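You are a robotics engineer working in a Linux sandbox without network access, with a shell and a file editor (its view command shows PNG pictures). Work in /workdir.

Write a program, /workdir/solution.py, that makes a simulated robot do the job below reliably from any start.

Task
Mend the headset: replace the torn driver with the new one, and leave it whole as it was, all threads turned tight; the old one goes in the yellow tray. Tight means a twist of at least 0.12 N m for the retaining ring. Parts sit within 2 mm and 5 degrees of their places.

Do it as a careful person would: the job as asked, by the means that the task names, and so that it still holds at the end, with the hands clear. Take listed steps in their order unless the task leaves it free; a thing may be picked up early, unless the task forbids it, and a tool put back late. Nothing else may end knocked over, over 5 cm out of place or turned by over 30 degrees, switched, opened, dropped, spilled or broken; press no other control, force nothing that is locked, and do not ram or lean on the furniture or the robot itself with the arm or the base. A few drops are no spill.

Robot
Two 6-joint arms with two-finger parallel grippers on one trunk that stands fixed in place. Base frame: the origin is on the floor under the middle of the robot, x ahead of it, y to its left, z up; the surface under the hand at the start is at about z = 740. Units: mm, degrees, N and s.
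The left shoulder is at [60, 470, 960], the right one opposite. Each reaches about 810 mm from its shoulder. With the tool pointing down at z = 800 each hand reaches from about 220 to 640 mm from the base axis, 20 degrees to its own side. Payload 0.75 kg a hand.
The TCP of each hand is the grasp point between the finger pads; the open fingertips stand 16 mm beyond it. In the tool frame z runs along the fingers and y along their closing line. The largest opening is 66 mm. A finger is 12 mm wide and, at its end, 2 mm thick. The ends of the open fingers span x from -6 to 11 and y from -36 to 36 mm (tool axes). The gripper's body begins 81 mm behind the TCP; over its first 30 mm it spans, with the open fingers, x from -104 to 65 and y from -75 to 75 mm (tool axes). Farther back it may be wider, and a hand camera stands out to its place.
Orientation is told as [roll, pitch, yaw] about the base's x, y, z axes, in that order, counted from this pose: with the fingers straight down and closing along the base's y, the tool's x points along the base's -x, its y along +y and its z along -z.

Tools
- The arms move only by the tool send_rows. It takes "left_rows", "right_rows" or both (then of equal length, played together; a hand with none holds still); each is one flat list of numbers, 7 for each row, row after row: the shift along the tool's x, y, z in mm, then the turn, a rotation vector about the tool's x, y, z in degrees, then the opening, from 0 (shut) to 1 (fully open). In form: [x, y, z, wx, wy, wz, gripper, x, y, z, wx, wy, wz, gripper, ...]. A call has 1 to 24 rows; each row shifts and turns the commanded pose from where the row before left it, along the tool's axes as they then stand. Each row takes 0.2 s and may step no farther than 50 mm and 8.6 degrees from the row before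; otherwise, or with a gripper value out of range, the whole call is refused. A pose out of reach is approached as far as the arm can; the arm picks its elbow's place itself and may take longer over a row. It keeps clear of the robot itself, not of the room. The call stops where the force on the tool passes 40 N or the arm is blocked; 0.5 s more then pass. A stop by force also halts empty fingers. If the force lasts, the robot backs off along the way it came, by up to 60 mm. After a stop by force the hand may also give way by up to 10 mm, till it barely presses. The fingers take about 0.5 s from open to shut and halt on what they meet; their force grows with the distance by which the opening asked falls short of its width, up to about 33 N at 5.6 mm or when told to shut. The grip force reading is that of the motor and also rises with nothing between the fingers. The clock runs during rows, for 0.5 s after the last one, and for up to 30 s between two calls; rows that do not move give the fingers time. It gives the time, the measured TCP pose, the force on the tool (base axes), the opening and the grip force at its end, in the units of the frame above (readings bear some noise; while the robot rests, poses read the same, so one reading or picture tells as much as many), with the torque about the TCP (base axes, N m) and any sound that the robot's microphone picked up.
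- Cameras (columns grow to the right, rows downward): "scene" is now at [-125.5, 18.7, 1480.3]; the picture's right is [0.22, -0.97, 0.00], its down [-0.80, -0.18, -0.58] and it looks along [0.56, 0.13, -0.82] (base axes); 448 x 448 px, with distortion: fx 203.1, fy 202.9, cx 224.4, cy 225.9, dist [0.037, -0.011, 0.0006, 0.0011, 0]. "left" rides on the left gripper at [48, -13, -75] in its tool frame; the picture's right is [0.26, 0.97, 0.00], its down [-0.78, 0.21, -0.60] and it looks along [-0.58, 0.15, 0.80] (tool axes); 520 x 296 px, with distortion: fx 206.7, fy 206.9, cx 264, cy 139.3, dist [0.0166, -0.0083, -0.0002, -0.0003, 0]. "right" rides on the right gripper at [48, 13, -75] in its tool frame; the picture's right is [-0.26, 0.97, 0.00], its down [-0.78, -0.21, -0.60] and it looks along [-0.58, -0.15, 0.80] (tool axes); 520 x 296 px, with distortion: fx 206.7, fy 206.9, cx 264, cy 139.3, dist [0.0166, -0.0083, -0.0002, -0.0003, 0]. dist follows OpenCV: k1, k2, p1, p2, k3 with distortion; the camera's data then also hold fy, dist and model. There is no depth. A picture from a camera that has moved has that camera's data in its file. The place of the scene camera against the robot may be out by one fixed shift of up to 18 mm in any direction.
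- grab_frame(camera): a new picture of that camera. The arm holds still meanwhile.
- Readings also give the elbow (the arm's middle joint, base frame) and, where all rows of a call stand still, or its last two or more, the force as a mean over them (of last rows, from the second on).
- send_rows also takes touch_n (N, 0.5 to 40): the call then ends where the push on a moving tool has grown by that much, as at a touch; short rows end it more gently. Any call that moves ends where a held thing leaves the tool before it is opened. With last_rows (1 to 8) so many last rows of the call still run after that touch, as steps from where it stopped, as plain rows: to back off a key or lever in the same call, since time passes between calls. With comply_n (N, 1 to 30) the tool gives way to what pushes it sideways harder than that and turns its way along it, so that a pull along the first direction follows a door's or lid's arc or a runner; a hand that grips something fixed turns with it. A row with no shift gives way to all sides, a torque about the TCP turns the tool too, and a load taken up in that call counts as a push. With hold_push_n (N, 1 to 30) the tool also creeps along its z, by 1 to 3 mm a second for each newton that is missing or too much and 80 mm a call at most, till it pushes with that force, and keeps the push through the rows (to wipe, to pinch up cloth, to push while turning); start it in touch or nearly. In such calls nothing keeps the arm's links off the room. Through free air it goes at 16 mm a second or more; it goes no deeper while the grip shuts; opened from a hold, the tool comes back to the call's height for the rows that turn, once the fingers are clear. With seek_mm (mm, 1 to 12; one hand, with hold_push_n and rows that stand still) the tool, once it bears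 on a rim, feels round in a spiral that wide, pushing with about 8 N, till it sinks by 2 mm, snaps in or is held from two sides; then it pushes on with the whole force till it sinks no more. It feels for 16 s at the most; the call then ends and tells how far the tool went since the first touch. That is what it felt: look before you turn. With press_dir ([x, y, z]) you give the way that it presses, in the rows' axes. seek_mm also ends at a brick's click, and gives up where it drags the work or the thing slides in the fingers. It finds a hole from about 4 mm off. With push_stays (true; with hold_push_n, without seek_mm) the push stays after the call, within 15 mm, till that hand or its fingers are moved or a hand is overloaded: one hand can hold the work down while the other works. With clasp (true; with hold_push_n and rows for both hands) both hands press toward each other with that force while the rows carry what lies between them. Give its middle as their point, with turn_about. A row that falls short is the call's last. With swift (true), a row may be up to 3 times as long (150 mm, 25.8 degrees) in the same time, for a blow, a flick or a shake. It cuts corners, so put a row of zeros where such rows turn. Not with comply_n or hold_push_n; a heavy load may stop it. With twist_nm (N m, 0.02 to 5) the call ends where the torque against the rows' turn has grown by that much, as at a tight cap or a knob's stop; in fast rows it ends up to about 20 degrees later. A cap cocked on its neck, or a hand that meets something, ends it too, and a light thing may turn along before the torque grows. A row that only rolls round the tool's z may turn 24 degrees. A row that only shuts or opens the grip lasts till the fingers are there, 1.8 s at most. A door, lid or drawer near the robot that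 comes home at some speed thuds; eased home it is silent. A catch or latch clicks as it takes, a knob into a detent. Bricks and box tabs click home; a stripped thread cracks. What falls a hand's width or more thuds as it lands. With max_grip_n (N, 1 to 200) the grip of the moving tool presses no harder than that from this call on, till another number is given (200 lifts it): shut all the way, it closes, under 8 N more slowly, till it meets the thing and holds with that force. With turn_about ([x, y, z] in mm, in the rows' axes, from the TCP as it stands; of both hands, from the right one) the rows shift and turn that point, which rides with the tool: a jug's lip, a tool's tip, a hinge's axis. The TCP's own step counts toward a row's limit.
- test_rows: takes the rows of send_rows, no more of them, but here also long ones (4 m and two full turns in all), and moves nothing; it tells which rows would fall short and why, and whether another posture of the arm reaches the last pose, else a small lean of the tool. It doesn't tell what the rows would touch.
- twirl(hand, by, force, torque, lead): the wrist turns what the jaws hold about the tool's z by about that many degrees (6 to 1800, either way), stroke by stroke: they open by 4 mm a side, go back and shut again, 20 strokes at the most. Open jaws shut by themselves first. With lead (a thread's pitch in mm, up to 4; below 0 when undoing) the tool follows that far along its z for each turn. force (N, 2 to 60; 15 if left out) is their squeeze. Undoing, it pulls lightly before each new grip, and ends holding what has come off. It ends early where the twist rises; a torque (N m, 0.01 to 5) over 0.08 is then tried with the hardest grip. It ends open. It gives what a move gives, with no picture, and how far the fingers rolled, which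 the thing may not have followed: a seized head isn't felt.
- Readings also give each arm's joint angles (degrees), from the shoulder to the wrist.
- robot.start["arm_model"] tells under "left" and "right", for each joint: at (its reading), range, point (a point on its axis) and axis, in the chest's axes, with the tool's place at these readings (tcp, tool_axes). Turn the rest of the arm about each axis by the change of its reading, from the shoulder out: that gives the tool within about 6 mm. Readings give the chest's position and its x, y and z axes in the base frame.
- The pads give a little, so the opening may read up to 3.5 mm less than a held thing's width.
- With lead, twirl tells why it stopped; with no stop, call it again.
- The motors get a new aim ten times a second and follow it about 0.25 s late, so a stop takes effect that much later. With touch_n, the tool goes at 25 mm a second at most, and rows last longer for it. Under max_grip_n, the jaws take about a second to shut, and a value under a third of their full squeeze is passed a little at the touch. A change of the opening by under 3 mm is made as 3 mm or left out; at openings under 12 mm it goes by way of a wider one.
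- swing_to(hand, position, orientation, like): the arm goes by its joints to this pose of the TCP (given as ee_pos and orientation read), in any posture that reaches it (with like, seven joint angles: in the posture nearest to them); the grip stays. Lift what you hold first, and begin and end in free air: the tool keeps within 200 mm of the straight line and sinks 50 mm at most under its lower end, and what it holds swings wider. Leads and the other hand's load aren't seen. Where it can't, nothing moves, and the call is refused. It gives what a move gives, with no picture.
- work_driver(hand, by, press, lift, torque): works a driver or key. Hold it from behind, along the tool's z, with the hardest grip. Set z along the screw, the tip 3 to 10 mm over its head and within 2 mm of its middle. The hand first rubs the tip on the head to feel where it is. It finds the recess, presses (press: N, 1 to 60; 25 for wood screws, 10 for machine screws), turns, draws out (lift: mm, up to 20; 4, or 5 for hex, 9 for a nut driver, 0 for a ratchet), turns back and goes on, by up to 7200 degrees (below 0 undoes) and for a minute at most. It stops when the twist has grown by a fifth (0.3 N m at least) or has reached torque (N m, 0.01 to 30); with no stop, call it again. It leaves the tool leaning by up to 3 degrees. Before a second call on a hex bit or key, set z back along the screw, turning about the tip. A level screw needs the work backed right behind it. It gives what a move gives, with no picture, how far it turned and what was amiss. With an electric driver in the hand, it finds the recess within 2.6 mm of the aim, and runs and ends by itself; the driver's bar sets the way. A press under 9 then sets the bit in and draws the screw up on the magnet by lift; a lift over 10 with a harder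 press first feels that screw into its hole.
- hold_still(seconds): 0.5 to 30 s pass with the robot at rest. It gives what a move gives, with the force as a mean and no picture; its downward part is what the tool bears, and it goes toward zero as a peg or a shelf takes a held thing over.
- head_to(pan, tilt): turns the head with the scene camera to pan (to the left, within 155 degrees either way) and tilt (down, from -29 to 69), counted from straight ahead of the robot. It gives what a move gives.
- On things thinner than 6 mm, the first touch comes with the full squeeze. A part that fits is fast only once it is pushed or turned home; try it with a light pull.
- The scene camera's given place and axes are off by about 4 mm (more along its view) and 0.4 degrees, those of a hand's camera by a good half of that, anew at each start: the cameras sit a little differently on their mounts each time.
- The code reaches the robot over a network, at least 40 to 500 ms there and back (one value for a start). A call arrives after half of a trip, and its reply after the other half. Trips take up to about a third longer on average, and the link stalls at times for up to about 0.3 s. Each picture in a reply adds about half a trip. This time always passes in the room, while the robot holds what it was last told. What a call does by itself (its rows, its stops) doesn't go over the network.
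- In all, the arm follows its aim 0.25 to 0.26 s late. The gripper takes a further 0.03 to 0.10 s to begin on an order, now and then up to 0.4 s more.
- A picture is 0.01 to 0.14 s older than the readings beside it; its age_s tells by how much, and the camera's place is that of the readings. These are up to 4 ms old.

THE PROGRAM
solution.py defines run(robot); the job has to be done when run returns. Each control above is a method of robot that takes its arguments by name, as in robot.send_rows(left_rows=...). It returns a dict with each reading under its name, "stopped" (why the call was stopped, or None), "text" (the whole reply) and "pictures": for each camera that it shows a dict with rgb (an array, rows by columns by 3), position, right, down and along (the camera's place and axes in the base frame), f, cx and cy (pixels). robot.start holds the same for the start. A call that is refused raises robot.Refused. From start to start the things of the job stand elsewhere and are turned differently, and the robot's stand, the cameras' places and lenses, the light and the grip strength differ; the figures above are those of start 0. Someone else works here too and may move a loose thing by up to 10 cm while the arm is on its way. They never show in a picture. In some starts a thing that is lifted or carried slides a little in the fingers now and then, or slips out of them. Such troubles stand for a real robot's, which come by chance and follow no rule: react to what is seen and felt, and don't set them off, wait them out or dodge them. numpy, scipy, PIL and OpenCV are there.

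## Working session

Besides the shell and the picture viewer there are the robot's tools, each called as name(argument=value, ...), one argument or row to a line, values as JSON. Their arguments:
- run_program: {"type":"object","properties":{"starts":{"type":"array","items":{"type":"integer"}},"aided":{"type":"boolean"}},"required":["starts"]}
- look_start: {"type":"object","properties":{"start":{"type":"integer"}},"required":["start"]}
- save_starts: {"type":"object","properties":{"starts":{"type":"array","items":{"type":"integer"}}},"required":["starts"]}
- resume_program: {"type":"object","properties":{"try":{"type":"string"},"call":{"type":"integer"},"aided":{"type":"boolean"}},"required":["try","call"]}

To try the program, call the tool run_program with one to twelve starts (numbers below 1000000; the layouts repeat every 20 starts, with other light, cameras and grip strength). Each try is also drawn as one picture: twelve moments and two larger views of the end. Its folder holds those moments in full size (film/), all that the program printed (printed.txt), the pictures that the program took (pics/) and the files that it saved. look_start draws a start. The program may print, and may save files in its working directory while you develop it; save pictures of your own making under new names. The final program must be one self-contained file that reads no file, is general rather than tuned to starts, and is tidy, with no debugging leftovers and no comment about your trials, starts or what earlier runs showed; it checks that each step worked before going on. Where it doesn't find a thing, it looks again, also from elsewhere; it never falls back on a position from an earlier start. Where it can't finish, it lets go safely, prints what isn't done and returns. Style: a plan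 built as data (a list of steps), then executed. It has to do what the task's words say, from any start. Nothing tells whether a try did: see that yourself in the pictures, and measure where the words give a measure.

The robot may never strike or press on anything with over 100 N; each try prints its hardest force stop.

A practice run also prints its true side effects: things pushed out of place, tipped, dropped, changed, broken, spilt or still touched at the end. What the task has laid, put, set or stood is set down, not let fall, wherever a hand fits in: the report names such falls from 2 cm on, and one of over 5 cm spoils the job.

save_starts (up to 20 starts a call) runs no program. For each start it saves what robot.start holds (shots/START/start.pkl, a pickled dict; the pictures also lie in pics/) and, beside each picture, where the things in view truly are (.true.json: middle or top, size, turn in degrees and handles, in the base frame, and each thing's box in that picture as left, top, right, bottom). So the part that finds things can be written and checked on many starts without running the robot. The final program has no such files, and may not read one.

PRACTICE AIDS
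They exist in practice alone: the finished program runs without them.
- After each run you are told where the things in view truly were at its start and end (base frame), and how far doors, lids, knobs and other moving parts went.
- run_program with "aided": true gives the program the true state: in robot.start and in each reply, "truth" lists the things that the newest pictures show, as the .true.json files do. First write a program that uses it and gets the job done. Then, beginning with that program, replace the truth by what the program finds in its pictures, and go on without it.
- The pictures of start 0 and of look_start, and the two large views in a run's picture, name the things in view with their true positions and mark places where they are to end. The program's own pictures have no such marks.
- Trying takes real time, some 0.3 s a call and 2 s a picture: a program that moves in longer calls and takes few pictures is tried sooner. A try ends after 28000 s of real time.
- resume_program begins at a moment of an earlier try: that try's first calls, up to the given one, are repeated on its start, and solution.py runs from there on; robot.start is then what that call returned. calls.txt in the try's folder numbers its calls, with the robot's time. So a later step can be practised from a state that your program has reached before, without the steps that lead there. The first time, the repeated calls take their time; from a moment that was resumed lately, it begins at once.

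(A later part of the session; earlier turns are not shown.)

```bash
cd /workdir; sed -n '/done: put the torn/,$p' runs/011_start3/trace.txt | cut -c1-210 | head -120
```

```text
163 done: put the torn driver in the yellow tray
165 look r [352.5 -19.9 841.3] new[424,265,754]/-78/0 reta[519,156,747]/-58/0 ear[293,221,753]/-94/0 torn[387,-201,752]/-99/0
165      sight closed_cup 95 0.94 [356.9  -10.45 779.09] [ 0.1 -0.3]
168   settle 1 calls, err [ 0.71  0.59 -0.81]
169   push -3.0 err [ 1.7  -0.45  0.1 ] r p [365.8  18.  803.6] tilt 42.8 lag [ 0.03  0.55  0.73  0.13 -0.22  0.03] F [1.4 1.3 3.1] Tz 0.13 gap 0.0
170   push -18.0 err [ 1.69 -0.63  0.07] r p [365.8  17.8 803.6] tilt 42.9 lag [ 0.06  3.15  2.07 -2.16 -0.42 -0.  ] F [ 1.5  2.4 22.6] Tz 0.05 gap 0.0
172 look l [358.5 110.9 829.4] new[424,265,754]/-78/0 reta[519,156,747]/-58/0 ear[293,221,753]/-94/0 torn[387,-201,752]/-99/0
172      sight cup_face 188 0.96 [361.71 111.81 764.95] [-0.1  0.4]
174 look l [430.5 276.1 830.8] new[424,265,754]/-78/0 reta[519,156,747]/-58/0 ear[293,221,753]/-94/0 torn[387,-201,752]/-99/0
174      sight new_driver 138 0.99 [431.74 277.58 762.07] [-0.5  0.8]
176   settle 1 calls, err [-0.41  0.02 -1.42]
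185   settle 8 calls, err [ 0.27  0.37 -0.12]
186   gap 0 l p [431.8 280.8 771.5] tilt 0.2 lag [ 0.24  0.25  0.23 -1.14  0.1   0.76] F [-2.6  1.5  2.8] Tz 0.01 gap 38.5
197   settle 8 calls, err [ 0.13 -0.27  0.48]
198 look l [364.9 111.7 795.5] new[349,101,777]/-158/1 reta[519,156,747]/-58/0 ear[293,221,753]/-94/0 torn[387,-201,752]/-99/0
198      sight new_driver 92 0.87 [361.23 111.58 786.28] [0.9 0. ]
198      sight cup_face 114 0.96 [362.14 111.27 764.91] [-0.   0.5]
206   settle 8 calls, err [ 2.04 -2.42  1.33]
207 look l [367.9 109.1 792.5] new[352,98,774]/-158/1 reta[519,156,747]/-58/0 ear[293,221,753]/-94/0 torn[387,-201,752]/-99/0
207      sight new_driver 91 0.86 [364.32 108.83 783.18] [-0.5 -1. ]
207      sight cup_face 105 0.95 [361.94 111.21 765.02] [0.  0.5]
209   settle 2 calls, err [-0.09  0.08 -0.15]
210 look l [365.5 111.5 791.3] new[349,101,773]/-158/1 reta[519,156,747]/-58/0 ear[293,221,753]/-94/0 torn[387,-201,752]/-99/0
210      sight new_driver 94 0.89 [361.82 111.27 782.18] [0.2 0. ]
210      sight cup_face 123 0.96 [361.99 111.21 765.14] [-0.   0.5]
211   settle 1 calls, err [-0.47  0.35  0.71]
212   push -3.0 err [ 0.35 -0.23  2.56] l p [366.1 111.2 786.4] tilt 1.1 lag [-0.02  0.22  0.94 -0.42 -0.38  0.37] F [ 0.8 -1.   2.7] Tz 0.05 gap 38.5
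220   settle 8 calls, err [-0.06  0.43 -0.42]
221 look l [365.6 111.8 790.7] new[350,101,773]/-158/1 reta[519,156,747]/-58/0 ear[293,221,753]/-94/0 torn[387,-201,752]/-99/0
221      sight new_driver 95 0.89 [361.9  111.71 781.64] [0.1 0.2]
221      sight cup_face 122 0.96 [361.73 111.43 764.88] [-0.   0.5]
222   settle 1 calls, err [ 0.65 -0.67  1.95]
223   push -3.0 err [0.15 0.26 1.78] l p [365.6 111.9 785.3] tilt 1.2 lag [ 0.09  0.42  0.73 -0.63  0.04  0.57] F [ 1.9 -3.8  5.6] Tz 0.01 gap 38.5
225 done: seat the new driver
228 look l [361.2 111.2 830.3] new[349,101,767]/-158/0 reta[519,156,747]/-58/0 ear[293,221,753]/-94/0 torn[387,-201,752]/-99/0
228      sight cup_face 182 0.95 [361.33 111.32 765.27] [-0.   0.2]
230 look l [528.7 172.1 825. ] new[349,101,767]/-158/0 reta[519,156,747]/-58/0 ear[293,221,753]/-94/0 torn[387,-201,752]/-99/0
230      sight ring 114 1.0 [528.98 170.33 751.85] [-0.1  0.2]
239   settle 8 calls, err [-0.08 -1.41  1.79]
244   settle 4 calls, err [ 0.41 -0.41  0.08]
245   gap 0 l p [528.3 169.8 760.1] tilt 0.5 lag [-0.23 -1.57  0.72 -0.97 -0.05  0.58] F [10.8 -6.8 -0.1] Tz -0.09 gap 51.1
252   settle 4 calls, err [0.04 0.22 0.63]
253 look l [361.5 111.1 802.1] new[349,101,767]/-158/0 reta[349,101,788]/-58/0 ear[293,221,753]/-94/0 torn[387,-201,752]/-99/0
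253      sight ring 90 0.92 [361.41 111.45 794.67] [ 0.5 -0.1]
253      sight cup_face 81 0.92 [361.29 111.17 765.03] [-0.   0.2]
261   settle 8 calls, err [-0.45  1.35  0.48]
262 look l [360.9 112.2 797.9] new[349,101,767]/-158/0 reta[349,102,784]/-58/0 ear[293,221,753]/-94/0 torn[387,-201,752]/-99/0
262      sight ring 89 0.91 [360.81 112.57 790.42] [0.7 0.4]
262      sight cup_face 81 0.92 [361.25 110.96 765.05] [0.  0.2]
270   settle 8 calls, err [-1.01  0.76 -0.71]
271 look l [360.3 111.5 796.7] new[349,101,767]/-158/0 reta[348,101,783]/-58/0 ear[293,221,753]/-94/0 torn[387,-201,752]/-99/0
271      sight ring 88 0.9 [360.17 111.83 789.19] [0.7 0.2]
271      sight cup_face 80 0.92 [361.43 111.11 765.  ] [0.  0.2]
273   settle 2 calls, err [-0.16 -0.04  0.35]
274 look l [361.3 110.8 797.8] new[349,101,767]/-158/0 reta[349,100,784]/-58/1 ear[293,221,753]/-94/0 torn[387,-201,752]/-99/0
274      sight ring 87 0.89 [361.31 110.96 790.45] [-0.3 -0. ]
274      sight cup_face 81 0.94 [361.28 111.05 765.12] [-0.   0.2]
275   settle 1 calls, err [0.56 0.07 0.18]
276   push -3.0 err [-0.47  1.06  0.56] l p [360.8 111.9 788.9] tilt 0.7 lag [ 0.14  0.4   0.48 -0.66  0.04  0.14] F [-1.1  2.3  1.7] Tz 0.02 gap 51.1
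277   roll -100 yaw 0.5 l p [361.  111.5 786.9] tilt 0.7 lag [ 0.19  0.15  0.68 -0.86  0.02 -0.08] F [ 0.  -0.9 -0.1] Tz 0.09 gap 51.1
283   settle 4 calls, err [0.14 0.05 0.56]
284   gap 0 l p [361.3 110.9 787.8] tilt 0.3 lag [ 0.32  0.27  0.15 -0.49 -0.31  0.29] F [-3.3  4.8  1.6] Tz -0.07 gap 50.3
285    reply send_rows ['stopped in row 23 (left hand): the torque grew by the amount asked; the commanded pose is now the measured one']
285   roll -100 yaw 1.2 l p [360.8 110.8 786.6] tilt 0.3 lag [0. 0. 0. 0. 0. 0.] F [-2.5  3.5 -1.4] Tz 0.05 gap 50.3
286 done: screw the retaining ring tight
290 look l [359.2 113.5 822. ] new[349,101,767]/-159/0 reta[349,100,771]/104/0 ear[293,221,753]/-94/0 torn[387,-201,752]/-99/0
290      sight cup_face 187 0.98 [360.88 111.11 765.23] [-0.1  0.4]
293 look l [298.4 232.5 827.6] new[349,101,767]/-159/0 reta[349,100,771]/104/0 ear[293,221,753]/-94/0 torn[387,-201,752]/-99/0
293      sight pad 81 0.65 [302.51 229.71 765.24] [-0.1 -0.6]
297   settle 3 calls, err [ 0.79 -0.33  0.91]
303   settle 5 calls, err [ 0.03 -0.32  0.17]
304   gap 0 l p [307.6 268.1 772.2] tilt 0.6 lag [ 0.29 -1.14 -0.08  0.16 -0.01 -0.09] F [ 4.2 -3.7  0. ] Tz -0.08 gap 12.9
304 trouble (press the ear pad on): the fingers missed the ear pad
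309 look l [356.9 112.5 824.3] new[349,101,767]/-159/0 reta[349,100,771]/104/0 ear[293,220,753]/-94/0 torn[387,-201,752]/-99/0
309      sight cup_face 187 0.98 [360.75 111.21 765.15] [-0.   0.5]
312 look l [302.5 232.  828.5] new[349,101,767]/-159/0 reta[349,100,771]/104/0 ear[293,220,753]/-94/0 torn[387,-201,752]/-99/0
312      sight pad 88 0.71 [303.14 228.97 763.76] [0.2 5.2]
316   settle 3 calls, err [ 0.72 -0.3   1.93]
325   settle 8 calls, err [ 0.98 -0.49  1.52]
326   gap 0 l p [311.8 266.7 772.2] tilt 4.8 lag [-0.27 -1.16 -0.74  0.09 -0.2  -0.32] F [-2.2  0.  -0.3] Tz 0.11 gap 12.9
326 trouble (press the ear pad on): the fingers missed the ear pad
331 look l [357.1 114.5 824.5] new[349,101,767]/-159/0 reta[349,100,771]/104/0 ear[298,219,753]/-90/0 torn[387,-201,752]/-99/0
331      sight cup_face 185 0.98 [360.64 111.21 765.31] [-0.1  0.4]
334 look l [303.6 229.3 831.2] new[349,101,767]/-159/0 reta[349,100,771]/104/0 ear[298,219,753]/-90/0 torn[387,-201,752]/-99/0
334      sight pad 83 0.65 [307.68 228.1  764.12] [0.1 5. ]
336   settle 1 calls, err [-0.59  0.21 -1.86]
338   settle 1 calls, err [-0.33  0.37 -0.43]
339   gap 0 l p [314.6 268.3 769.9] tilt 5.2 lag [-0.25 -0.16 -0.75  0.41 -0.12 -0.37] F [-5.2  3.   0.8] Tz -0.05 gap 12.6
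339 trouble (press the ear pad on): the fingers missed the ear pad
344 look l [356.5 114.  825.9] new[349,101,767]/-159/0 reta[349,100,771]/104/0 ear[300,221,753]/-88/0 torn[387,-201,752]/-99/0
344      sight cup_face 186 0.98 [360.76 111.17 765.15] [-0.   0.4]
347 look l [308.3 229.1 832.4] new[349,101,767]/-159/0 reta[349,100,771]/104/0 ear[300,221,753]/-88/0 torn[387,-201,752]/-99/0
347      sight pad 83 0.66 [309.3  229.84 765.13] [ 0.3 -1.1]
350   settle 2 calls, err [-0.09 -0.2  -1.06]
355   settle 4 calls, err [ 0.47  0.   -0.55]
356   gap 0 l p [314.7 268.8 771.3] tilt 0.3 lag [-0.2  -0.22 -0.46 -0.08 -0.02  0.34] F [-1.9  1.6  0. ] Tz -0.06 gap 12.9
356 trouble (press the ear pad on): the fingers missed the ear pad
358 not done: press the ear pad on; take the hands away
```

```bash
cd /workdir && ls && wc -l src/*.py && cat src/a_head.py src/b_sight.py
```

```text
__pycache__
cal0.pkl
cal3.pkl
cal5.pkl
dev.py
exp
exp_head.py
kin0.py
lib0.py
lib1.py
mk.sh
mont.py
pics
runs
shots
show.py
solution.py
src
start0
t1.py
t10.py
t11.py
t12.py
t13.py
t14.py
t2.py
t3.py
t4.py
t5.py
t6.py
t7.py
t8.py
t9.py
up.py
v
vis0.py
   87 src/a_head.py
  347 src/b_sight.py
  279 src/c_hand.py
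  563 src/d_job.py
 1276 total
"""Mend the headset: swap the torn driver for the new one and close the cup up again.

Each arm first calibrates itself on the headset with its own camera. From then on every
thing is measured from close by before it is gripped, measured again in the fingers, and
looked at once more after it has been let go. Units: mm, degrees, N.
"""
import itertools

import cv2
import numpy as np
from scipy import ndimage
from scipy.optimize import least_squares
from scipy.spatial.transform import Rotation

UP = np.array([0.0, 0.0, 1.0])
DOWN_POSE = np.diag([-1.0, 1.0, -1.0])
FULL_GAP = 66.0
TIP = 16.0
TIP_X = 3.0

TABLE = 740.0
CUP_SPACING = 124.0
TRAY_FLOOR = TABLE + 4.0
CUP_FACE = TABLE + 24.9
DRIVER_TOP = TABLE + 34.5
RING_TOP = TABLE + 38.3
PAD_TOP = TABLE + 50.0
CLEAR_HEIGHT = TABLE + 90.0


class Trouble(Exception):
    """A step did not have the effect that it should have."""


# ---------------------------------------------------------------- geometry

def vec(*values):
    return np.array(values, float)


def unit(v):
    return v / np.linalg.norm(v, axis=-1, keepdims=True)


def flat(v):
    return vec(v[0], v[1], 0)


def at_height(v, z):
    return vec(v[0], v[1], z)


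def apart(a, b):
    """Distance between two points as seen from above."""
    return float(np.hypot(a[0] - b[0], a[1] - b[1]))


def turn(rotation_vector):
    return Rotation.from_rotvec(rotation_vector, degrees=True).as_matrix()


def turn_vector(matrix):
    return Rotation.from_matrix(matrix).as_rotvec(degrees=True)


def heading(v):
    return float(np.degrees(np.arctan2(v[1], v[0])))


def bearing(degrees):
    return vec(np.cos(np.radians(degrees)), np.sin(np.radians(degrees)), 0)


def tilt_of(axes):
    return float(np.degrees(np.arccos(min(1.0, abs(axes[2, 2])))))


def nearest_rotation(matrix):
    u, _, vt = np.linalg.svd(matrix)
    return u @ vt


def tool_axes(yaw=0.0, lean=0.0, towards=0.0):
    """Fingers down, turned by yaw, with the wrist leaning over towards a heading."""
    return turn(lean * bearing(towards + 90)) @ turn(yaw * UP) @ DOWN_POSE


# ---------------------------------------------------------------- pictures

WOOD = vec(190, 155, 120)
CHANNELS = {"red": vec(1, -1.6, 0.6), "warm": vec(1, 0, -1), "light": vec(1, 1, 1) / 3}


def sample(image, uv, outside=np.nan):
    return ndimage.map_coordinates(image, [uv[..., 1], uv[..., 0]], order=1, cval=outside)


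class View:
    """A picture with the place and axes of its camera."""

    def __init__(self, picture, gain=1.0):
        self.rgb = np.asarray(picture["rgb"], np.float32) * np.float32(gain)
        self.place = np.array(picture["position"], float)
        self.axes = nearest_rotation(np.array([picture[k] for k in ("right", "down", "along")]).T)
        self.focal = vec(picture["f"], picture.get("fy", picture["f"]))
        self.middle = vec(picture["cx"], picture["cy"])
        self.lens = np.array(picture.get("dist", np.zeros(5)), float)
        self.hidden = np.zeros(self.rgb.shape[:2], np.float32)
        self.channels = {}

    def channel(self, name):
        if name not in self.channels:
            self.channels[name] = (self.rgb @ CHANNELS[name]).astype(np.float32)
        return self.channels[name]

    def pixel(self, local):
        depth = np.maximum(local[..., 2], 1e-3)
        x, y = np.clip(local[..., 0] / depth, -2, 2), np.clip(local[..., 1] / depth, -2, 2)
        k1, k2, p1, p2, k3 = self.lens
        r = np.minimum(x * x + y * y, 3.0)
        swell = 1 + r * (k1 + r * (k2 + r * k3))
        bent = np.stack([x * swell + 2 * p1 * x * y + p2 * (r + 2 * x * x),
                         y * swell + 2 * p2 * x * y + p1 * (r + 2 * y * y)], -1)
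        return bent * self.focal + self.middle

    def project(self, points):
        return self.pixel((points - self.place) @ self.axes)

    def on_plane(self, uv, z):
        """Where the rays through these pixels meet the level z."""
        uv = np.asarray(uv, float)
        ray = np.concatenate([(uv - self.middle) / self.focal, np.ones(uv.shape[:-1] + (1,))], -1)
        for _ in range(6):
            ray[..., :2] += (uv - self.pixel(ray)) / self.focal
        ray = ray @ self.axes.T
        return self.place + ray * ((z - self.place[2]) / np.minimum(ray[..., 2:], -1e-3))

    def hide(self, points, margin=3):
        """Marks the part of the picture that the hull of these points covers."""
        mask = np.zeros(self.hidden.shape, np.uint8)
        cv2.fillConvexPoly(mask, cv2.convexHull(np.round(self.project(points)).astype(np.int32)), 1)
        mask = cv2.dilate(mask, np.ones((2 * margin + 1,) * 2, np.uint8))
        self.hidden = np.maximum(self.hidden, mask)

    def white_balance(self):
        """The gains that give the table's wood its usual colour."""
        x, y = np.meshgrid(np.arange(260, 560, 4.0), np.arange(-350, 500, 4.0))
        uv = self.project(np.stack([x.ravel(), y.ravel(), np.full(x.size, TABLE)], -1))
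        colours = np.stack([sample(self.rgb[..., k], uv) for k in range(3)], -1)
        colours = colours[np.isfinite(colours[:, 0])]
        colours = colours[(colours[:, 0] > 1.2 * colours[:, 2]) & (colours[:, 0] > 70)]
        return WOOD / np.median(colours, axis=0) if len(colours) > 50 else np.ones(3)


# ---------------------------------------------------------------- outlines
# A shape is a function of the eye's place (in the shape's own axes) that gives its visible
# edges: (points, outward directions, tangents, colour channel, sign of the outward step).

def rim(profile, eye, channel, sign, centre=(0, 0, 0), hole=False, keep=None, count=72):
    """The silhouette of a round body with a profile of (radius, height) pairs."""
    profile = np.array(profile, float)
    angle = np.arange(count) * 2 * np.pi / count
    outward = np.stack([np.cos(angle), np.sin(angle), np.zeros(count)], -1)
    eye = eye - centre
    facing = outward @ eye
    slope = (profile[:, 0] - facing[:, None]) / np.maximum(eye[2] - profile[:, 1], 1.0)
    edge = profile[slope.argmin(1) if hole else slope.argmax(1)]
    points = centre + edge[:, :1] * outward + edge[:, 1:] * UP
    use = np.ones(count, bool) if keep is None else (facing > keep[0]) & (facing < keep[1])
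    return points[use], outward[use], np.cross(UP, outward)[use], channel, sign


def quarter(radius, height, across, up):
    angle = np.radians(np.linspace(0, 90, 10))
    return np.stack([radius + across * np.cos(angle), height + up * np.sin(angle)], -1)


FAR = 1e4
PAD_OUTSIDE = quarter(42.9, -9.8, 6.1, 9.8)


def closed_cup_shape(eye, centre=(0, 0, 0)):
    """A cup with ring and pad, from the middle of the ring's top."""
    return [rim([(25.9, 0)], eye, "red", -1, centre, keep=(-FAR, 20)),
            rim([(17.1, 0)], eye, "red", 1, centre, keep=(17, FAR)),
            rim(PAD_OUTSIDE + [0, PAD_TOP - RING_TOP], eye, "warm", 1, centre, keep=(-FAR, 45))]


def headset_shape(eye):
    return [edge for side in (-1, 1)
            for edge in closed_cup_shape(eye, vec(0, side * CUP_SPACING / 2, 0))]


def cup_face_shape(eye):
    """A cup without its pad, from the middle of its circle of dots."""
    dots = [rim([(2.35, 0)], eye, "light", -1, 36.43 * bearing(angle), count=8)[:3]
            for angle in range(10, 360, 20)]
    return [(*map(np.vstack, zip(*dots)), "light", -1),
            rim([(43.9, -0.7)], eye, "warm", 1, keep=(-FAR, 30))]


def ring_shape(eye):
    return [rim([(25.9, 0)], eye, "red", -1, keep=(-FAR, 22)),
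            rim([(17.03, 0)], eye, "red", 1, keep=(17, FAR)),
            rim([(17.03, -0.4)], eye, "red", 1, keep=(-FAR, 5))]


def new_driver_shape(eye):
    return [rim([(20, 0)], eye, "light", -1),
            rim([(17.06, 0)], eye, "warm", -1, keep=(17, FAR)),
            rim([(17.36, 0)], eye, "light", 1, keep=(-FAR, 10))]


def torn_driver_shape(eye):
    return [rim([(20, 0), (20, -10)], eye, "warm", 1)]


def pad_shape(eye):
    outside = np.vstack([PAD_OUTSIDE, PAD_OUTSIDE * [1, -1] - [0, 26]])
    inside = outside * [-1, 0.7] + [77.7, -5]
    return [rim(outside, eye, "warm", 1), rim(inside, eye, "warm", -1, hole=True)]


def finger_corners(gap, side, length):
    """The wedge at the end of a finger, in the tool's axes."""
    return np.array([[x, side * y, TIP - back] for back in (0, length)
                     for x in (-1.92 - 0.355 * back, 7.87 + 0.2 * back)
                     for y in (gap / 2 + 0.04 + 0.097 * back, gap / 2 + 2.25 + 0.437 * back)])


def finger_root(gap, side):
    return np.array([[x, side * (gap / 2 + y), z] for x, y, z in itertools.product(
        (-25, 24), (4, 43), (-36, -52))])


def open_fingers_shape(eye):
    edges = []
    for side in (-1, 1):
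        corners = finger_corners(FULL_GAP, side, 24)
        seen = (corners - eye)[:, :2] / (corners - eye)[:, 2:]
        hull = cv2.convexHull(seen.astype(np.float32), returnPoints=False)[:, 0]
        for i, j in zip(hull, np.roll(hull, 1)):
            if min(i, j) > 3 or i ^ j == 1:
                continue
            part = np.linspace(0.25, 0.75, 6) if max(i, j) < 4 else np.linspace(0.12, 0.88, 14)
            points = corners[i] + part[:, None] * (corners[j] - corners[i])
            tangent = unit(corners[j] - corners[i])
            outward = unit(np.cross(tangent, points[0] - eye))
            outward *= np.sign(outward @ (points[0] - corners.mean(0)))
            edges.append((points, np.tile(outward, (len(part), 1)),
                          np.tile(tangent, (len(part), 1)), "light", 1))
    return edges


class Sighting:
    """A shape's pose as fitted to a picture, and how well the picture bears it out."""

    def __init__(self, view, shape, centre, axes=np.eye(3)):
        self.view, self.shape = view, shape
        self.centre, self.axes = np.array(centre, float), axes
        self.matched, self.share, self.information = 0, 0.0, np.zeros((6, 6))

    def edges(self):
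        """The shape's edges: points in the room, their pixels and normals in the picture."""
        view = self.view
        for points, outward, tangent, channel, sign in self.shape(
                self.axes.T @ (view.place - self.centre)):
            if not len(points):
                continue
            points = self.centre + points @ self.axes.T
            uv = view.project(points)
            along = view.project(points + 0.1 * tangent @ self.axes.T) - uv
            normal = unit(np.stack([along[:, 1], -along[:, 0]], -1) + 1e-9)
            out = view.project(points + 0.1 * outward @ self.axes.T) - uv
            normal *= np.where((normal * out).sum(1) < 0, -1, 1)[:, None]
            yield points, uv, normal, channel, sign

    def sweep(self, reach, step=1.5):
        """Moves the shape within its own plane to where its edges match best."""
        span = np.arange(-reach, reach + step / 2, step)
        shifts = np.array([(x, y, 0) for x in span for y in span if np.hypot(x, y) <= reach])
        shifts = shifts @ self.axes.T
        score = np.zeros(len(shifts))
        height, width = self.view.hidden.shape
        for points, _, normal, channel, sign in self.edges():
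            slopes = [ndimage.gaussian_filter(self.view.channel(channel), 1.6, order=order)
                      * (1 - self.view.hidden) for order in ((0, 1), (1, 0))]
            points, normal = points[::2], normal[::2]
            uv = np.round(self.view.project(points + shifts[:, None])).astype(int)
            u, v = np.clip(uv[..., 0], 0, width - 1), np.clip(uv[..., 1], 0, height - 1)
            step_up = sign * (slopes[0][v, u] * normal[:, 0] + slopes[1][v, u] * normal[:, 1])
            score += (np.tanh(step_up / 6) * (u == uv[..., 0]) * (v == uv[..., 1])).sum(1)
        self.centre = self.centre + shifts[score.argmax()]
        return self

    def matches(self, window):
        """For each edge point in sight, the strongest step of colour across it."""
        offsets = np.arange(-window - 2, window + 2.01, 0.25)
        found, expected = [np.zeros((0, 7))], 0
        for points, uv, normal, channel, sign in self.edges():
            line = uv[:, None] + offsets[:, None] * normal[:, None]
            along = np.stack([-normal[:, 1], normal[:, 0]], -1)[:, None]
            image = self.view.channel(channel)
            values = np.mean([sample(image, line + k * along) for k in (-1, 0, 1)], 0)
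            in_sight = np.isfinite(values).all(1) & (sample(self.view.hidden, uv, 1) < 0.01)
            slope = np.nan_to_num(4 * sign * ndimage.gaussian_filter1d(values, 3, order=1))
            best = slope[:, 7:-7].argmax(1) + 7
            before, peak, after = (slope[np.arange(len(uv)), best + k] for k in (-1, 0, 1))
            good = in_sight & (peak > 3.5) & (peak >= before) & (peak >= after)
            shift = offsets[best] + (before - after) / 8 / np.minimum(before - 2 * peak + after, -1e-6)
            found.append(np.hstack([points, uv + shift[:, None] * normal, normal])[good])
            expected += in_sight.sum()
        return np.vstack(found), expected

    def refine(self, spread, windows=(5, 3, 2, 2)):
        """Fits the pose; spread says how far each of its six parts is likely to be out."""
        prior = np.diag(1 / np.array(spread, float) ** 2)
        moved = np.zeros(6)
        for window in windows:
            found, expected = self.matches(window)
            points, target, normal = found[:, :3], found[:, 3:5], found[:, 5:]

            def miss(change):
                shifted = self.centre + change[:3] + (points - self.centre) @ turn(change[3:]).T
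                return ((self.view.project(shifted) - target) * normal).sum(1)

            start = miss(np.zeros(6))
            slope = np.array([(miss(0.01 * e) - start) / 0.01 for e in np.eye(6)]).T
            change = np.zeros(6)
            for scale in (1.0, 0.5, 0.3, 0.2, 0.2):
                weight = 1 / (1 + ((start + slope @ change) / (scale * window)) ** 2) / 0.6 ** 2
                self.information = slope.T @ (slope * weight[:, None])
                change = -np.linalg.solve(self.information + prior,
                                          slope.T @ (start * weight) + prior @ moved)
            self.matched = int((abs(miss(change)) < 0.8).sum())
            self.share = self.matched / max(expected, 1)
            self.centre, self.axes = self.centre + change[:3], turn(change[3:]) @ self.axes
            moved += change
        return self

    def sure(self, count=40, share=0.6):
        return self.matched >= count and self.share >= share


# ---------------------------------------------------------------- looking over the table
# A pattern says what a thing looks like from above: (colour, from radius, to radius, weight).

CLOSED_CUP = ("red", 19, 25, 0.6), ("grey", 33, 45, 0.4)
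ANY_CUP = (("grey", 31, 42, 1),)


def ramp(value, low, high):
    return np.clip((value - low) / (high - low), 0, 1)


class Map:
    """A view laid flat on one level, with each cell's likeness to the colours of the job."""

    CELL = 2.5
    GRID = np.stack(np.meshgrid(np.arange(150, 640, CELL), np.arange(-640, 640, CELL),
                                indexing="ij"), -1)

    def __init__(self, view, z):
        self.points = np.dstack([self.GRID, np.full(self.GRID.shape[:2], float(z))])
        uv = view.project(self.points)
        in_front = (self.points - view.place) @ view.axes[:, 2] > 30
        self.seen = (in_front & (sample(view.hidden, uv, 1) < 0.01)).astype(np.float32)
        red, green, blue = (np.log(sample(ndimage.gaussian_filter(view.rgb[..., k], 0.6), uv, 0) + 8)
                            for k in range(3))
        colours = {"red": ramp(red - green + 0.3 * (blue - green), 0.2, 0.4),
                   "gold": ramp(green - blue, 0.36, 0.55),
                   "blue": ramp(blue - red, 0.15, 0.4)}
        plain = np.clip(1 - sum(colours.values()), 0, 1)
        colours["wood"] = plain * ramp(red - blue, 0.18, 0.28) * ramp(np.exp(red), 85, 115)
        colours["grey"] = plain - colours["wood"]
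        colours["yellowness"] = green - blue
        self.colours = {name: value * self.seen for name, value in colours.items()}

    def at(self, values, points):
        cell = (np.asarray(points)[..., :2] - self.GRID[0, 0]) / self.CELL
        return sample(values, cell[..., ::-1], 0)

    def match(self, pattern):
        """How well the pattern fits at each cell, from 0 to 1."""
        score = 0
        for colour, inner, outer, weight in pattern:
            span = np.arange(-(outer // self.CELL), outer // self.CELL + 1) * self.CELL
            radius = np.hypot(span[:, None], span)
            kernel = ((radius >= inner) & (radius <= outer)).astype(np.float32)
            total, seen = (cv2.filter2D(layer, -1, kernel / kernel.sum())
                           for layer in (self.colours[colour], self.seen))
            score = score + weight * total / np.maximum(seen, 0.7)
        return score

    def best(self, pattern, near):
        """The place not far from near that fits the pattern best, or None."""
        distance = np.linalg.norm(self.GRID - near[:2], axis=-1)
        score = self.match(pattern) * (distance < 300)
        cell = np.unravel_index((score - distance / 2000).argmax(), score.shape)
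        return self.points[cell] if score[cell] > 0.6 else None

    def cups(self, way=None):
        """The good cup and the other one, or None. Way leads roughly from the first to the second."""
        closed = self.match(CLOSED_CUP)
        other = closed if way is None else self.match(ANY_CUP)
        angles = np.arange(0, 360, 3) if way is None else heading(way) + np.arange(-39, 40, 3)
        firsts = self.points[closed > max(0.55, closed.max() - 0.15)]
        if not len(firsts):
            return None
        seconds = firsts[:, None] + CUP_SPACING * np.array([bearing(angle) for angle in angles])
        score = self.at(closed, firsts)[:, None] + self.at(other, seconds)
        i, j = np.unravel_index(score.argmax(), score.shape)
        pair = [firsts[i], seconds[i, j]]
        if way is None:
            pair.sort(key=lambda cup: -self.at(self.match((("yellowness", 0, 11, 1),)), [cup])[0])
        return pair if score[i, j] > 1.2 else None

    def tray(self, colour):
        """The middle of the tray of this colour and the heading of its long side, or None."""
        patches, count = ndimage.label(ndimage.binary_opening(self.colours[colour] > 0.5, iterations=2))
        trays = []
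        for label in range(1, count + 1):
            cells = self.GRID[patches == label]
            middle, size, angle = cv2.minAreaRect(cells.astype(np.float32))
            if 85 < min(size) < 135 and 105 < max(size) < 165:
                trays.append((at_height(middle, TRAY_FLOOR), angle + 90 * (size[1] > size[0])))
        return min(trays, key=lambda tray: abs(tray[0][1]), default=None)

    def room(self):
        """How far each cell is from anything that is not bare table."""
        bare = ndimage.median_filter(self.colours["wood"], 3) > 0.5
        return ndimage.distance_transform_edt(bare) * self.CELL
```

```bash
cd /workdir && cat src/c_hand.py
```

```text
# ---------------------------------------------------------------- arms

class Chain:
    """The kinematics of one arm."""

    def __init__(self, start, name):
        model = start["arm_model"][name]
        self.joints = [k for k, (low, high) in enumerate(model["range"]) if low < high]
        self.zero, self.points, axes, self.limits = (
            np.array(model[key], float)[self.joints] for key in ("at", "point", "axis", "range"))
        self.axes = unit(axes)
        self.tcp = np.array(model["tcp"], float)
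        self.tool = nearest_rotation(np.array(model["tool_axes"]).T)
        self.chest = np.array(start["chest position"], float)
        self.shoulder = self.chest + self.points[1]

    def forward(self, q):
        """The TCP, the tool's axes and their change with each joint."""
        rotation, shift, axes, points = np.eye(3), self.chest, [], []
        for axis, point, step in zip(self.axes, self.points, turn(self.axes * (q - self.zero)[:, None])):
            axes.append(rotation @ axis)
            points.append(rotation @ point + shift)
            shift = shift + rotation @ (point - step @ point)
            rotation = rotation @ step
        tcp = rotation @ self.tcp + shift
        jacobian = np.vstack([np.radians(np.cross(axes, tcp - points)).T, np.array(axes).T])
        return tcp, rotation @ self.tool, jacobian

    def inverse(self, tcp, axes, q):
        """The joint angles nearest to q for this pose, and how far they fall short of it."""
        q = np.array(q, float)
        for _ in range(40):
            p, r, jacobian = self.forward(q)
            error = np.r_[tcp - p, turn_vector(axes @ r.T)]
            if abs(error).max() < 2e-3:
                break
            step = np.linalg.solve(jacobian.T @ jacobian + 1e-4 * np.eye(6), jacobian.T @ error)
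            q = np.clip(q + step * min(1.0, 20 / abs(step).max()), *self.limits.T)
        return q, abs(error).max()


class Hand:
    """One arm with its camera. Poses are true ones: the readings, corrected by calibration."""

    STICTION = vec(0.38, 0.85, 0.6, 0.14, 0.2, 0.4)
    STIFFNESS = vec(1.3, 3.6, 3.4, 0.75, 1.45, 0.17)
    CALIBRATION_SPREAD = np.r_[1.5, 1, 1, 3, 3, 3, [2] * 3, [0.25] * 3, [3] * 3]

    def __init__(self, robot, name):
        self.robot, self.name = robot, name
        self.chain = Chain(robot.start, name)
        self.side = np.sign(self.chain.shoulder[1])
        self.calibration = np.zeros(15)
        self.sag = np.zeros(6)
        self.other, self.part, self.aim_known = None, None, True
        self.read(robot.start)
        self.aim = self.reading
        self.opening = min(1.0, self.gap / FULL_GAP)
        first = View(robot.start["pictures"][name])
        tcp, axes = self.reading
        self.mount = axes.T @ (first.place - tcp), axes.T @ first.axes
        self.gain = first.white_balance()

    # -- state

    def read(self, reply):
        name = self.name
        axes = Rotation.from_euler("xyz", reply[name + "_orientation"], degrees=True).as_matrix()
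        self.reading = np.array(reply[name + "_ee_pos"], float), axes @ DOWN_POSE
        angles = np.array(reply[name + "_joint angles"], float)[self.chain.joints]
        self.q = self.chain.inverse(*self.reading, angles)[0]
        self.gap = reply[name + "_finger_gap"]
        self.force = np.array(reply[name + "_wrist_force"], float)
        self.tcp, self.axes = self.pose(self.q, self.calibration)

    def hear(self, reply):
        """Takes a reply's readings for both arms. A stop leaves the commanded pose in doubt."""
        for hand in self, self.other:
            hand.read(reply)
        if reply["stopped"]:
            for hand in (self, self.other) if "force" in reply["stopped"] else (self,):
                hand.aim, hand.aim_known = hand.reading, False
        return reply

    def pose(self, q, calibration):
        tcp, axes, _ = self.chain.forward(q + calibration[:6])
        return tcp + calibration[12:], axes

    def camera_in_tool(self, calibration):
        return self.mount[0] + calibration[6:9], turn(calibration[9:12]) @ self.mount[1]

    def camera(self, q, calibration):
        tcp, axes = self.pose(q, calibration)
        place, camera_axes = self.camera_in_tool(calibration)
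        return tcp + axes @ place, axes @ camera_axes

    def joints_for(self, tcp, axes, near=None):
        offsets = self.calibration[:6]
        near = self.q if near is None else near
        q, short = self.chain.inverse(tcp - self.calibration[12:], axes, near + offsets)
        return q - offsets, short

    def leaned(self, tcp, axes):
        """These axes, leaning towards the shoulder no more than the reach calls for."""
        towards = heading(self.chain.shoulder - tcp)
        for lean in range(0, 41, 2):
            leaning = turn(lean * bearing(towards + 90)) @ axes
            q, short = self.joints_for(tcp, leaning)
            if short < 0.1 and q[2] > 18:
                return leaning
        raise Trouble(f"the {self.name} arm cannot reach {np.round(tcp)}")

    def lag(self):
        return self.chain.inverse(*self.aim, self.q)[0] - self.q

    # -- seeing

    def look(self):
        picture = self.robot.grab_frame(camera=self.name)["pictures"][self.name]
        view = View(picture, self.gain)
        view.q, view.gap = self.q, self.gap
        return self.place_view(view)

    def place_view(self, view):
        """Gives a view its calibrated camera and masks the fingers in it."""
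        view.place, view.axes = self.camera(view.q, self.calibration)
        tcp, axes = self.pose(view.q, self.calibration)
        view.hidden = np.zeros_like(view.hidden)
        for side in (-1, 1):
            for corners in finger_corners(view.gap, side, 62), finger_root(view.gap, side):
                view.hide(tcp + corners @ axes.T)
        return view

    def calibrate(self, views, fingers, headset):
        """Fits joint offsets, camera mount and base to sightings of the headset and fingers.

        Returns the headset's place and yaw, which are fitted along with them, and the misfit.
        """
        def whitener(sighting, slack):
            covariance = np.linalg.inv(sighting.information + 1e-4 * np.eye(6)) + np.diag(slack) ** 2
            return np.linalg.cholesky(np.linalg.inv(covariance)).T

        def miss(sighting, seen_from, camera, centre, axes):
            carry = seen_from[1] @ camera[1].T
            return np.r_[seen_from[0] + carry @ (centre - camera[0]) - sighting.centre,
                         turn_vector(carry @ axes @ sighting.axes.T)]

        view_weights = [whitener(s, [0.3] * 3 + [0.12] * 3) for s, _ in views]
        finger_weights = [whitener(s, [0.2] * 3 + [0.1] * 3) for s, _ in fingers]
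        spread = np.r_[self.CALIBRATION_SPREAD, 40, 40, 8]

        def residuals(x):
            pose = at_height(headset + x[15:], RING_TOP), turn((headset[2] + x[17]) * UP)
            out = [w @ miss(s, seen_from, self.camera(s.view.q, x[:15]), *pose)
                   for w, (s, seen_from) in zip(view_weights, views)]
            out += [w @ miss(s, seen_from, self.camera_in_tool(x[:15]), np.zeros(3), np.eye(3))
                    for w, (s, seen_from) in zip(finger_weights, fingers)]
            return np.concatenate(out + [x / spread])

        fit = least_squares(residuals, np.r_[self.calibration, 0, 0, 0], loss="soft_l1", f_scale=2)
        self.calibration = fit.x[:15]
        self.tcp, self.axes = self.pose(self.q, self.calibration)
        return headset + fit.x[15:], abs(fit.fun[:6 * len(views)]).max()

    def sight_fingers(self, view):
        """The open fingers as seen in the tool's axes, with the camera that saw them."""
        view.place, view.axes = seen_from = self.camera_in_tool(self.calibration)
        view.hidden = np.zeros_like(view.hidden)
        sighting = Sighting(view, open_fingers_shape, np.zeros(3)).sweep(7, 0.5)
        sighting.refine([3] * 3 + [0.3] * 3)
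        self.place_view(view)
        return sighting, seen_from

    # -- moving

    def send(self, rows, **options):
        for first in range(0, len(rows), 24):
            part = np.array(rows[first:first + 24], float)
            tcp, axes = self.aim
            for row in part:
                tcp, axes = tcp + axes @ row[:3], axes @ turn(row[3:6])
            reply = self.robot.send_rows(**{self.name + "_rows": part.ravel().tolist()}, **options)
            self.aim, self.opening = (tcp, axes), part[-1, 6]
            if self.hear(reply)["stopped"]:
                if "twist_nm" in options and "force" not in reply["stopped"]:
                    break
                raise Trouble(reply["stopped"])
        return reply

    def renew_aim(self):
        """Makes the commanded pose known again. The hand has to be in free air."""
        if not self.aim_known:
            tcp, axes = self.reading
            angles = Rotation.from_matrix(axes @ DOWN_POSE).as_euler("xyz", degrees=True)
            self.hear(self.robot.swing_to(hand=self.name, position=tcp.tolist(),
                                          orientation=angles.tolist()))
            self.aim, self.aim_known = (tcp, axes), True

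    def rows_to(self, q, stride, opening=None):
        """Rows that take the commanded pose straight to that of these joint angles."""
        tcp, axes, _ = self.chain.forward(q)
        shift, rotation = tcp - self.aim[0], turn_vector(self.aim[1].T @ axes)
        count = int(np.ceil(max(np.linalg.norm(shift) / stride, np.linalg.norm(rotation) / 8, 1)))
        opening = self.opening if opening is None else opening
        return [np.r_[(self.aim[1] @ turn(rotation * k / count)).T @ shift / count,
                      rotation / count, opening] for k in range(count)]

    def move(self, tcp, axes=None, stride=35, opening=None, **options):
        """Goes straight to a pose, leading each joint by its friction."""
        q, short = self.joints_for(tcp, self.axes if axes is None else axes)
        if short > 1:
            raise Trouble(f"the {self.name} arm cannot reach {np.round(tcp)}")
        way = q - self.q
        lead = np.where(abs(way) > 0.05, self.sag + self.STICTION * np.sign(way), self.lag())
        return self.send(self.rows_to(q + lead, stride, opening), **options)

    def travel(self, tcp, axes, height=CLEAR_HEIGHT, opening=None):
        """Goes up to a height, across, and down to a pose."""
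        if self.tcp[2] < height - 4:
            self.move(at_height(self.tcp, height), self.leaned(at_height(self.tcp, height), self.axes), 12)
        self.renew_aim()
        if tcp[2] < height - 4:
            self.move(at_height(tcp, height), self.leaned(at_height(tcp, height), axes), opening=opening)
            self.move(tcp, self.leaned(tcp, axes), 12)
        else:
            self.move(tcp, self.leaned(tcp, axes), opening=opening)

    def settle(self, tcp, axes, within=0.5, height=1.2, tries=8):
        """Creeps up to a pose, waking as few joints as will do. Returns the miss sideways."""
        weight = within / vec(within, within, height, 0.5, 0.5, 1.5)
        for _ in range(tries):
            error = np.r_[tcp - self.tcp, turn_vector(axes @ self.axes.T)]
            if (np.hypot(*error[:2]) < within and abs(error[2]) < height
                    and np.hypot(*error[3:5]) < max(0.6, within) and abs(error[5]) < 2):
                break
            way = self.joints_for(tcp, axes)[0] - self.q
            if np.linalg.norm(error[:3]) < 8:
                way = self.fewest_joints(error * weight, weight)
            before, lag, sign = self.q, self.lag(), np.sign(way)
            pushing = (lag - self.sag) * sign > 0.8 * self.STICTION
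            if (pushing & (abs(lag - self.sag) > self.STICTION + 1.2)).any():
                break
            onward = lag + np.where(abs(way) < 0.6, 0.85 * way, way - 0.1 * sign)
            afresh = way + self.sag + 0.85 * self.STICTION * sign
            lead = np.where(sign == 0, lag, np.where(pushing, onward, afresh))
            self.send(self.rows_to(self.q + lead, 20))
            surplus = np.clip(self.lag() - self.sag - self.STICTION * sign, -0.5, 0.5)
            self.sag += np.where((self.q - before) * sign > 0.07, 0.35 * surplus, 0)
        return apart(tcp, self.tcp)

    def fewest_joints(self, error, weight):
        jacobian = self.chain.forward(self.q + self.calibration[:6])[2] * weight[:, None]
        unrest = vec(0.1, 0.15, 0.2, 0.04, 0.06, 0.01)
        options = []
        for used in map(np.array, itertools.product((True, False), repeat=6)):
            if used.any():
                way = np.zeros(6)
                way[used] = np.linalg.lstsq(jacobian[:, used], error, rcond=None)[0]
                cost = ((jacobian @ way - error) ** 2).sum() + unrest[used].sum() + 0.1 * way @ way
                options.append((cost, way))
        return min(options, key=lambda option: option[0])[1]

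    def push(self, tcp, axes, force, stride=3, **options):
        """Bends the soft joints so that the fingertips, held at this pose, exert a force."""
        q = self.joints_for(tcp, axes)[0]
        jacobian = self.chain.forward(q)[2]
        moment = np.cross(axes @ vec(TIP_X, 0, TIP), force)
        torque = (np.degrees(jacobian[:3]).T @ force + jacobian[3:].T @ moment) / 1000
        bend = torque / self.STIFFNESS
        lead = bend + self.sag + self.STICTION * np.clip(bend / self.STICTION, -1, 1) * 0.7
        return self.send(self.rows_to(q + lead, stride), **options)

    def set_gap(self, gap, **options):
        return self.send([np.r_[np.zeros(6), np.clip(gap / FULL_GAP, 0, 1)]], **options)

    def still(self, count):
        return [np.r_[np.zeros(6), self.opening]] * count
```

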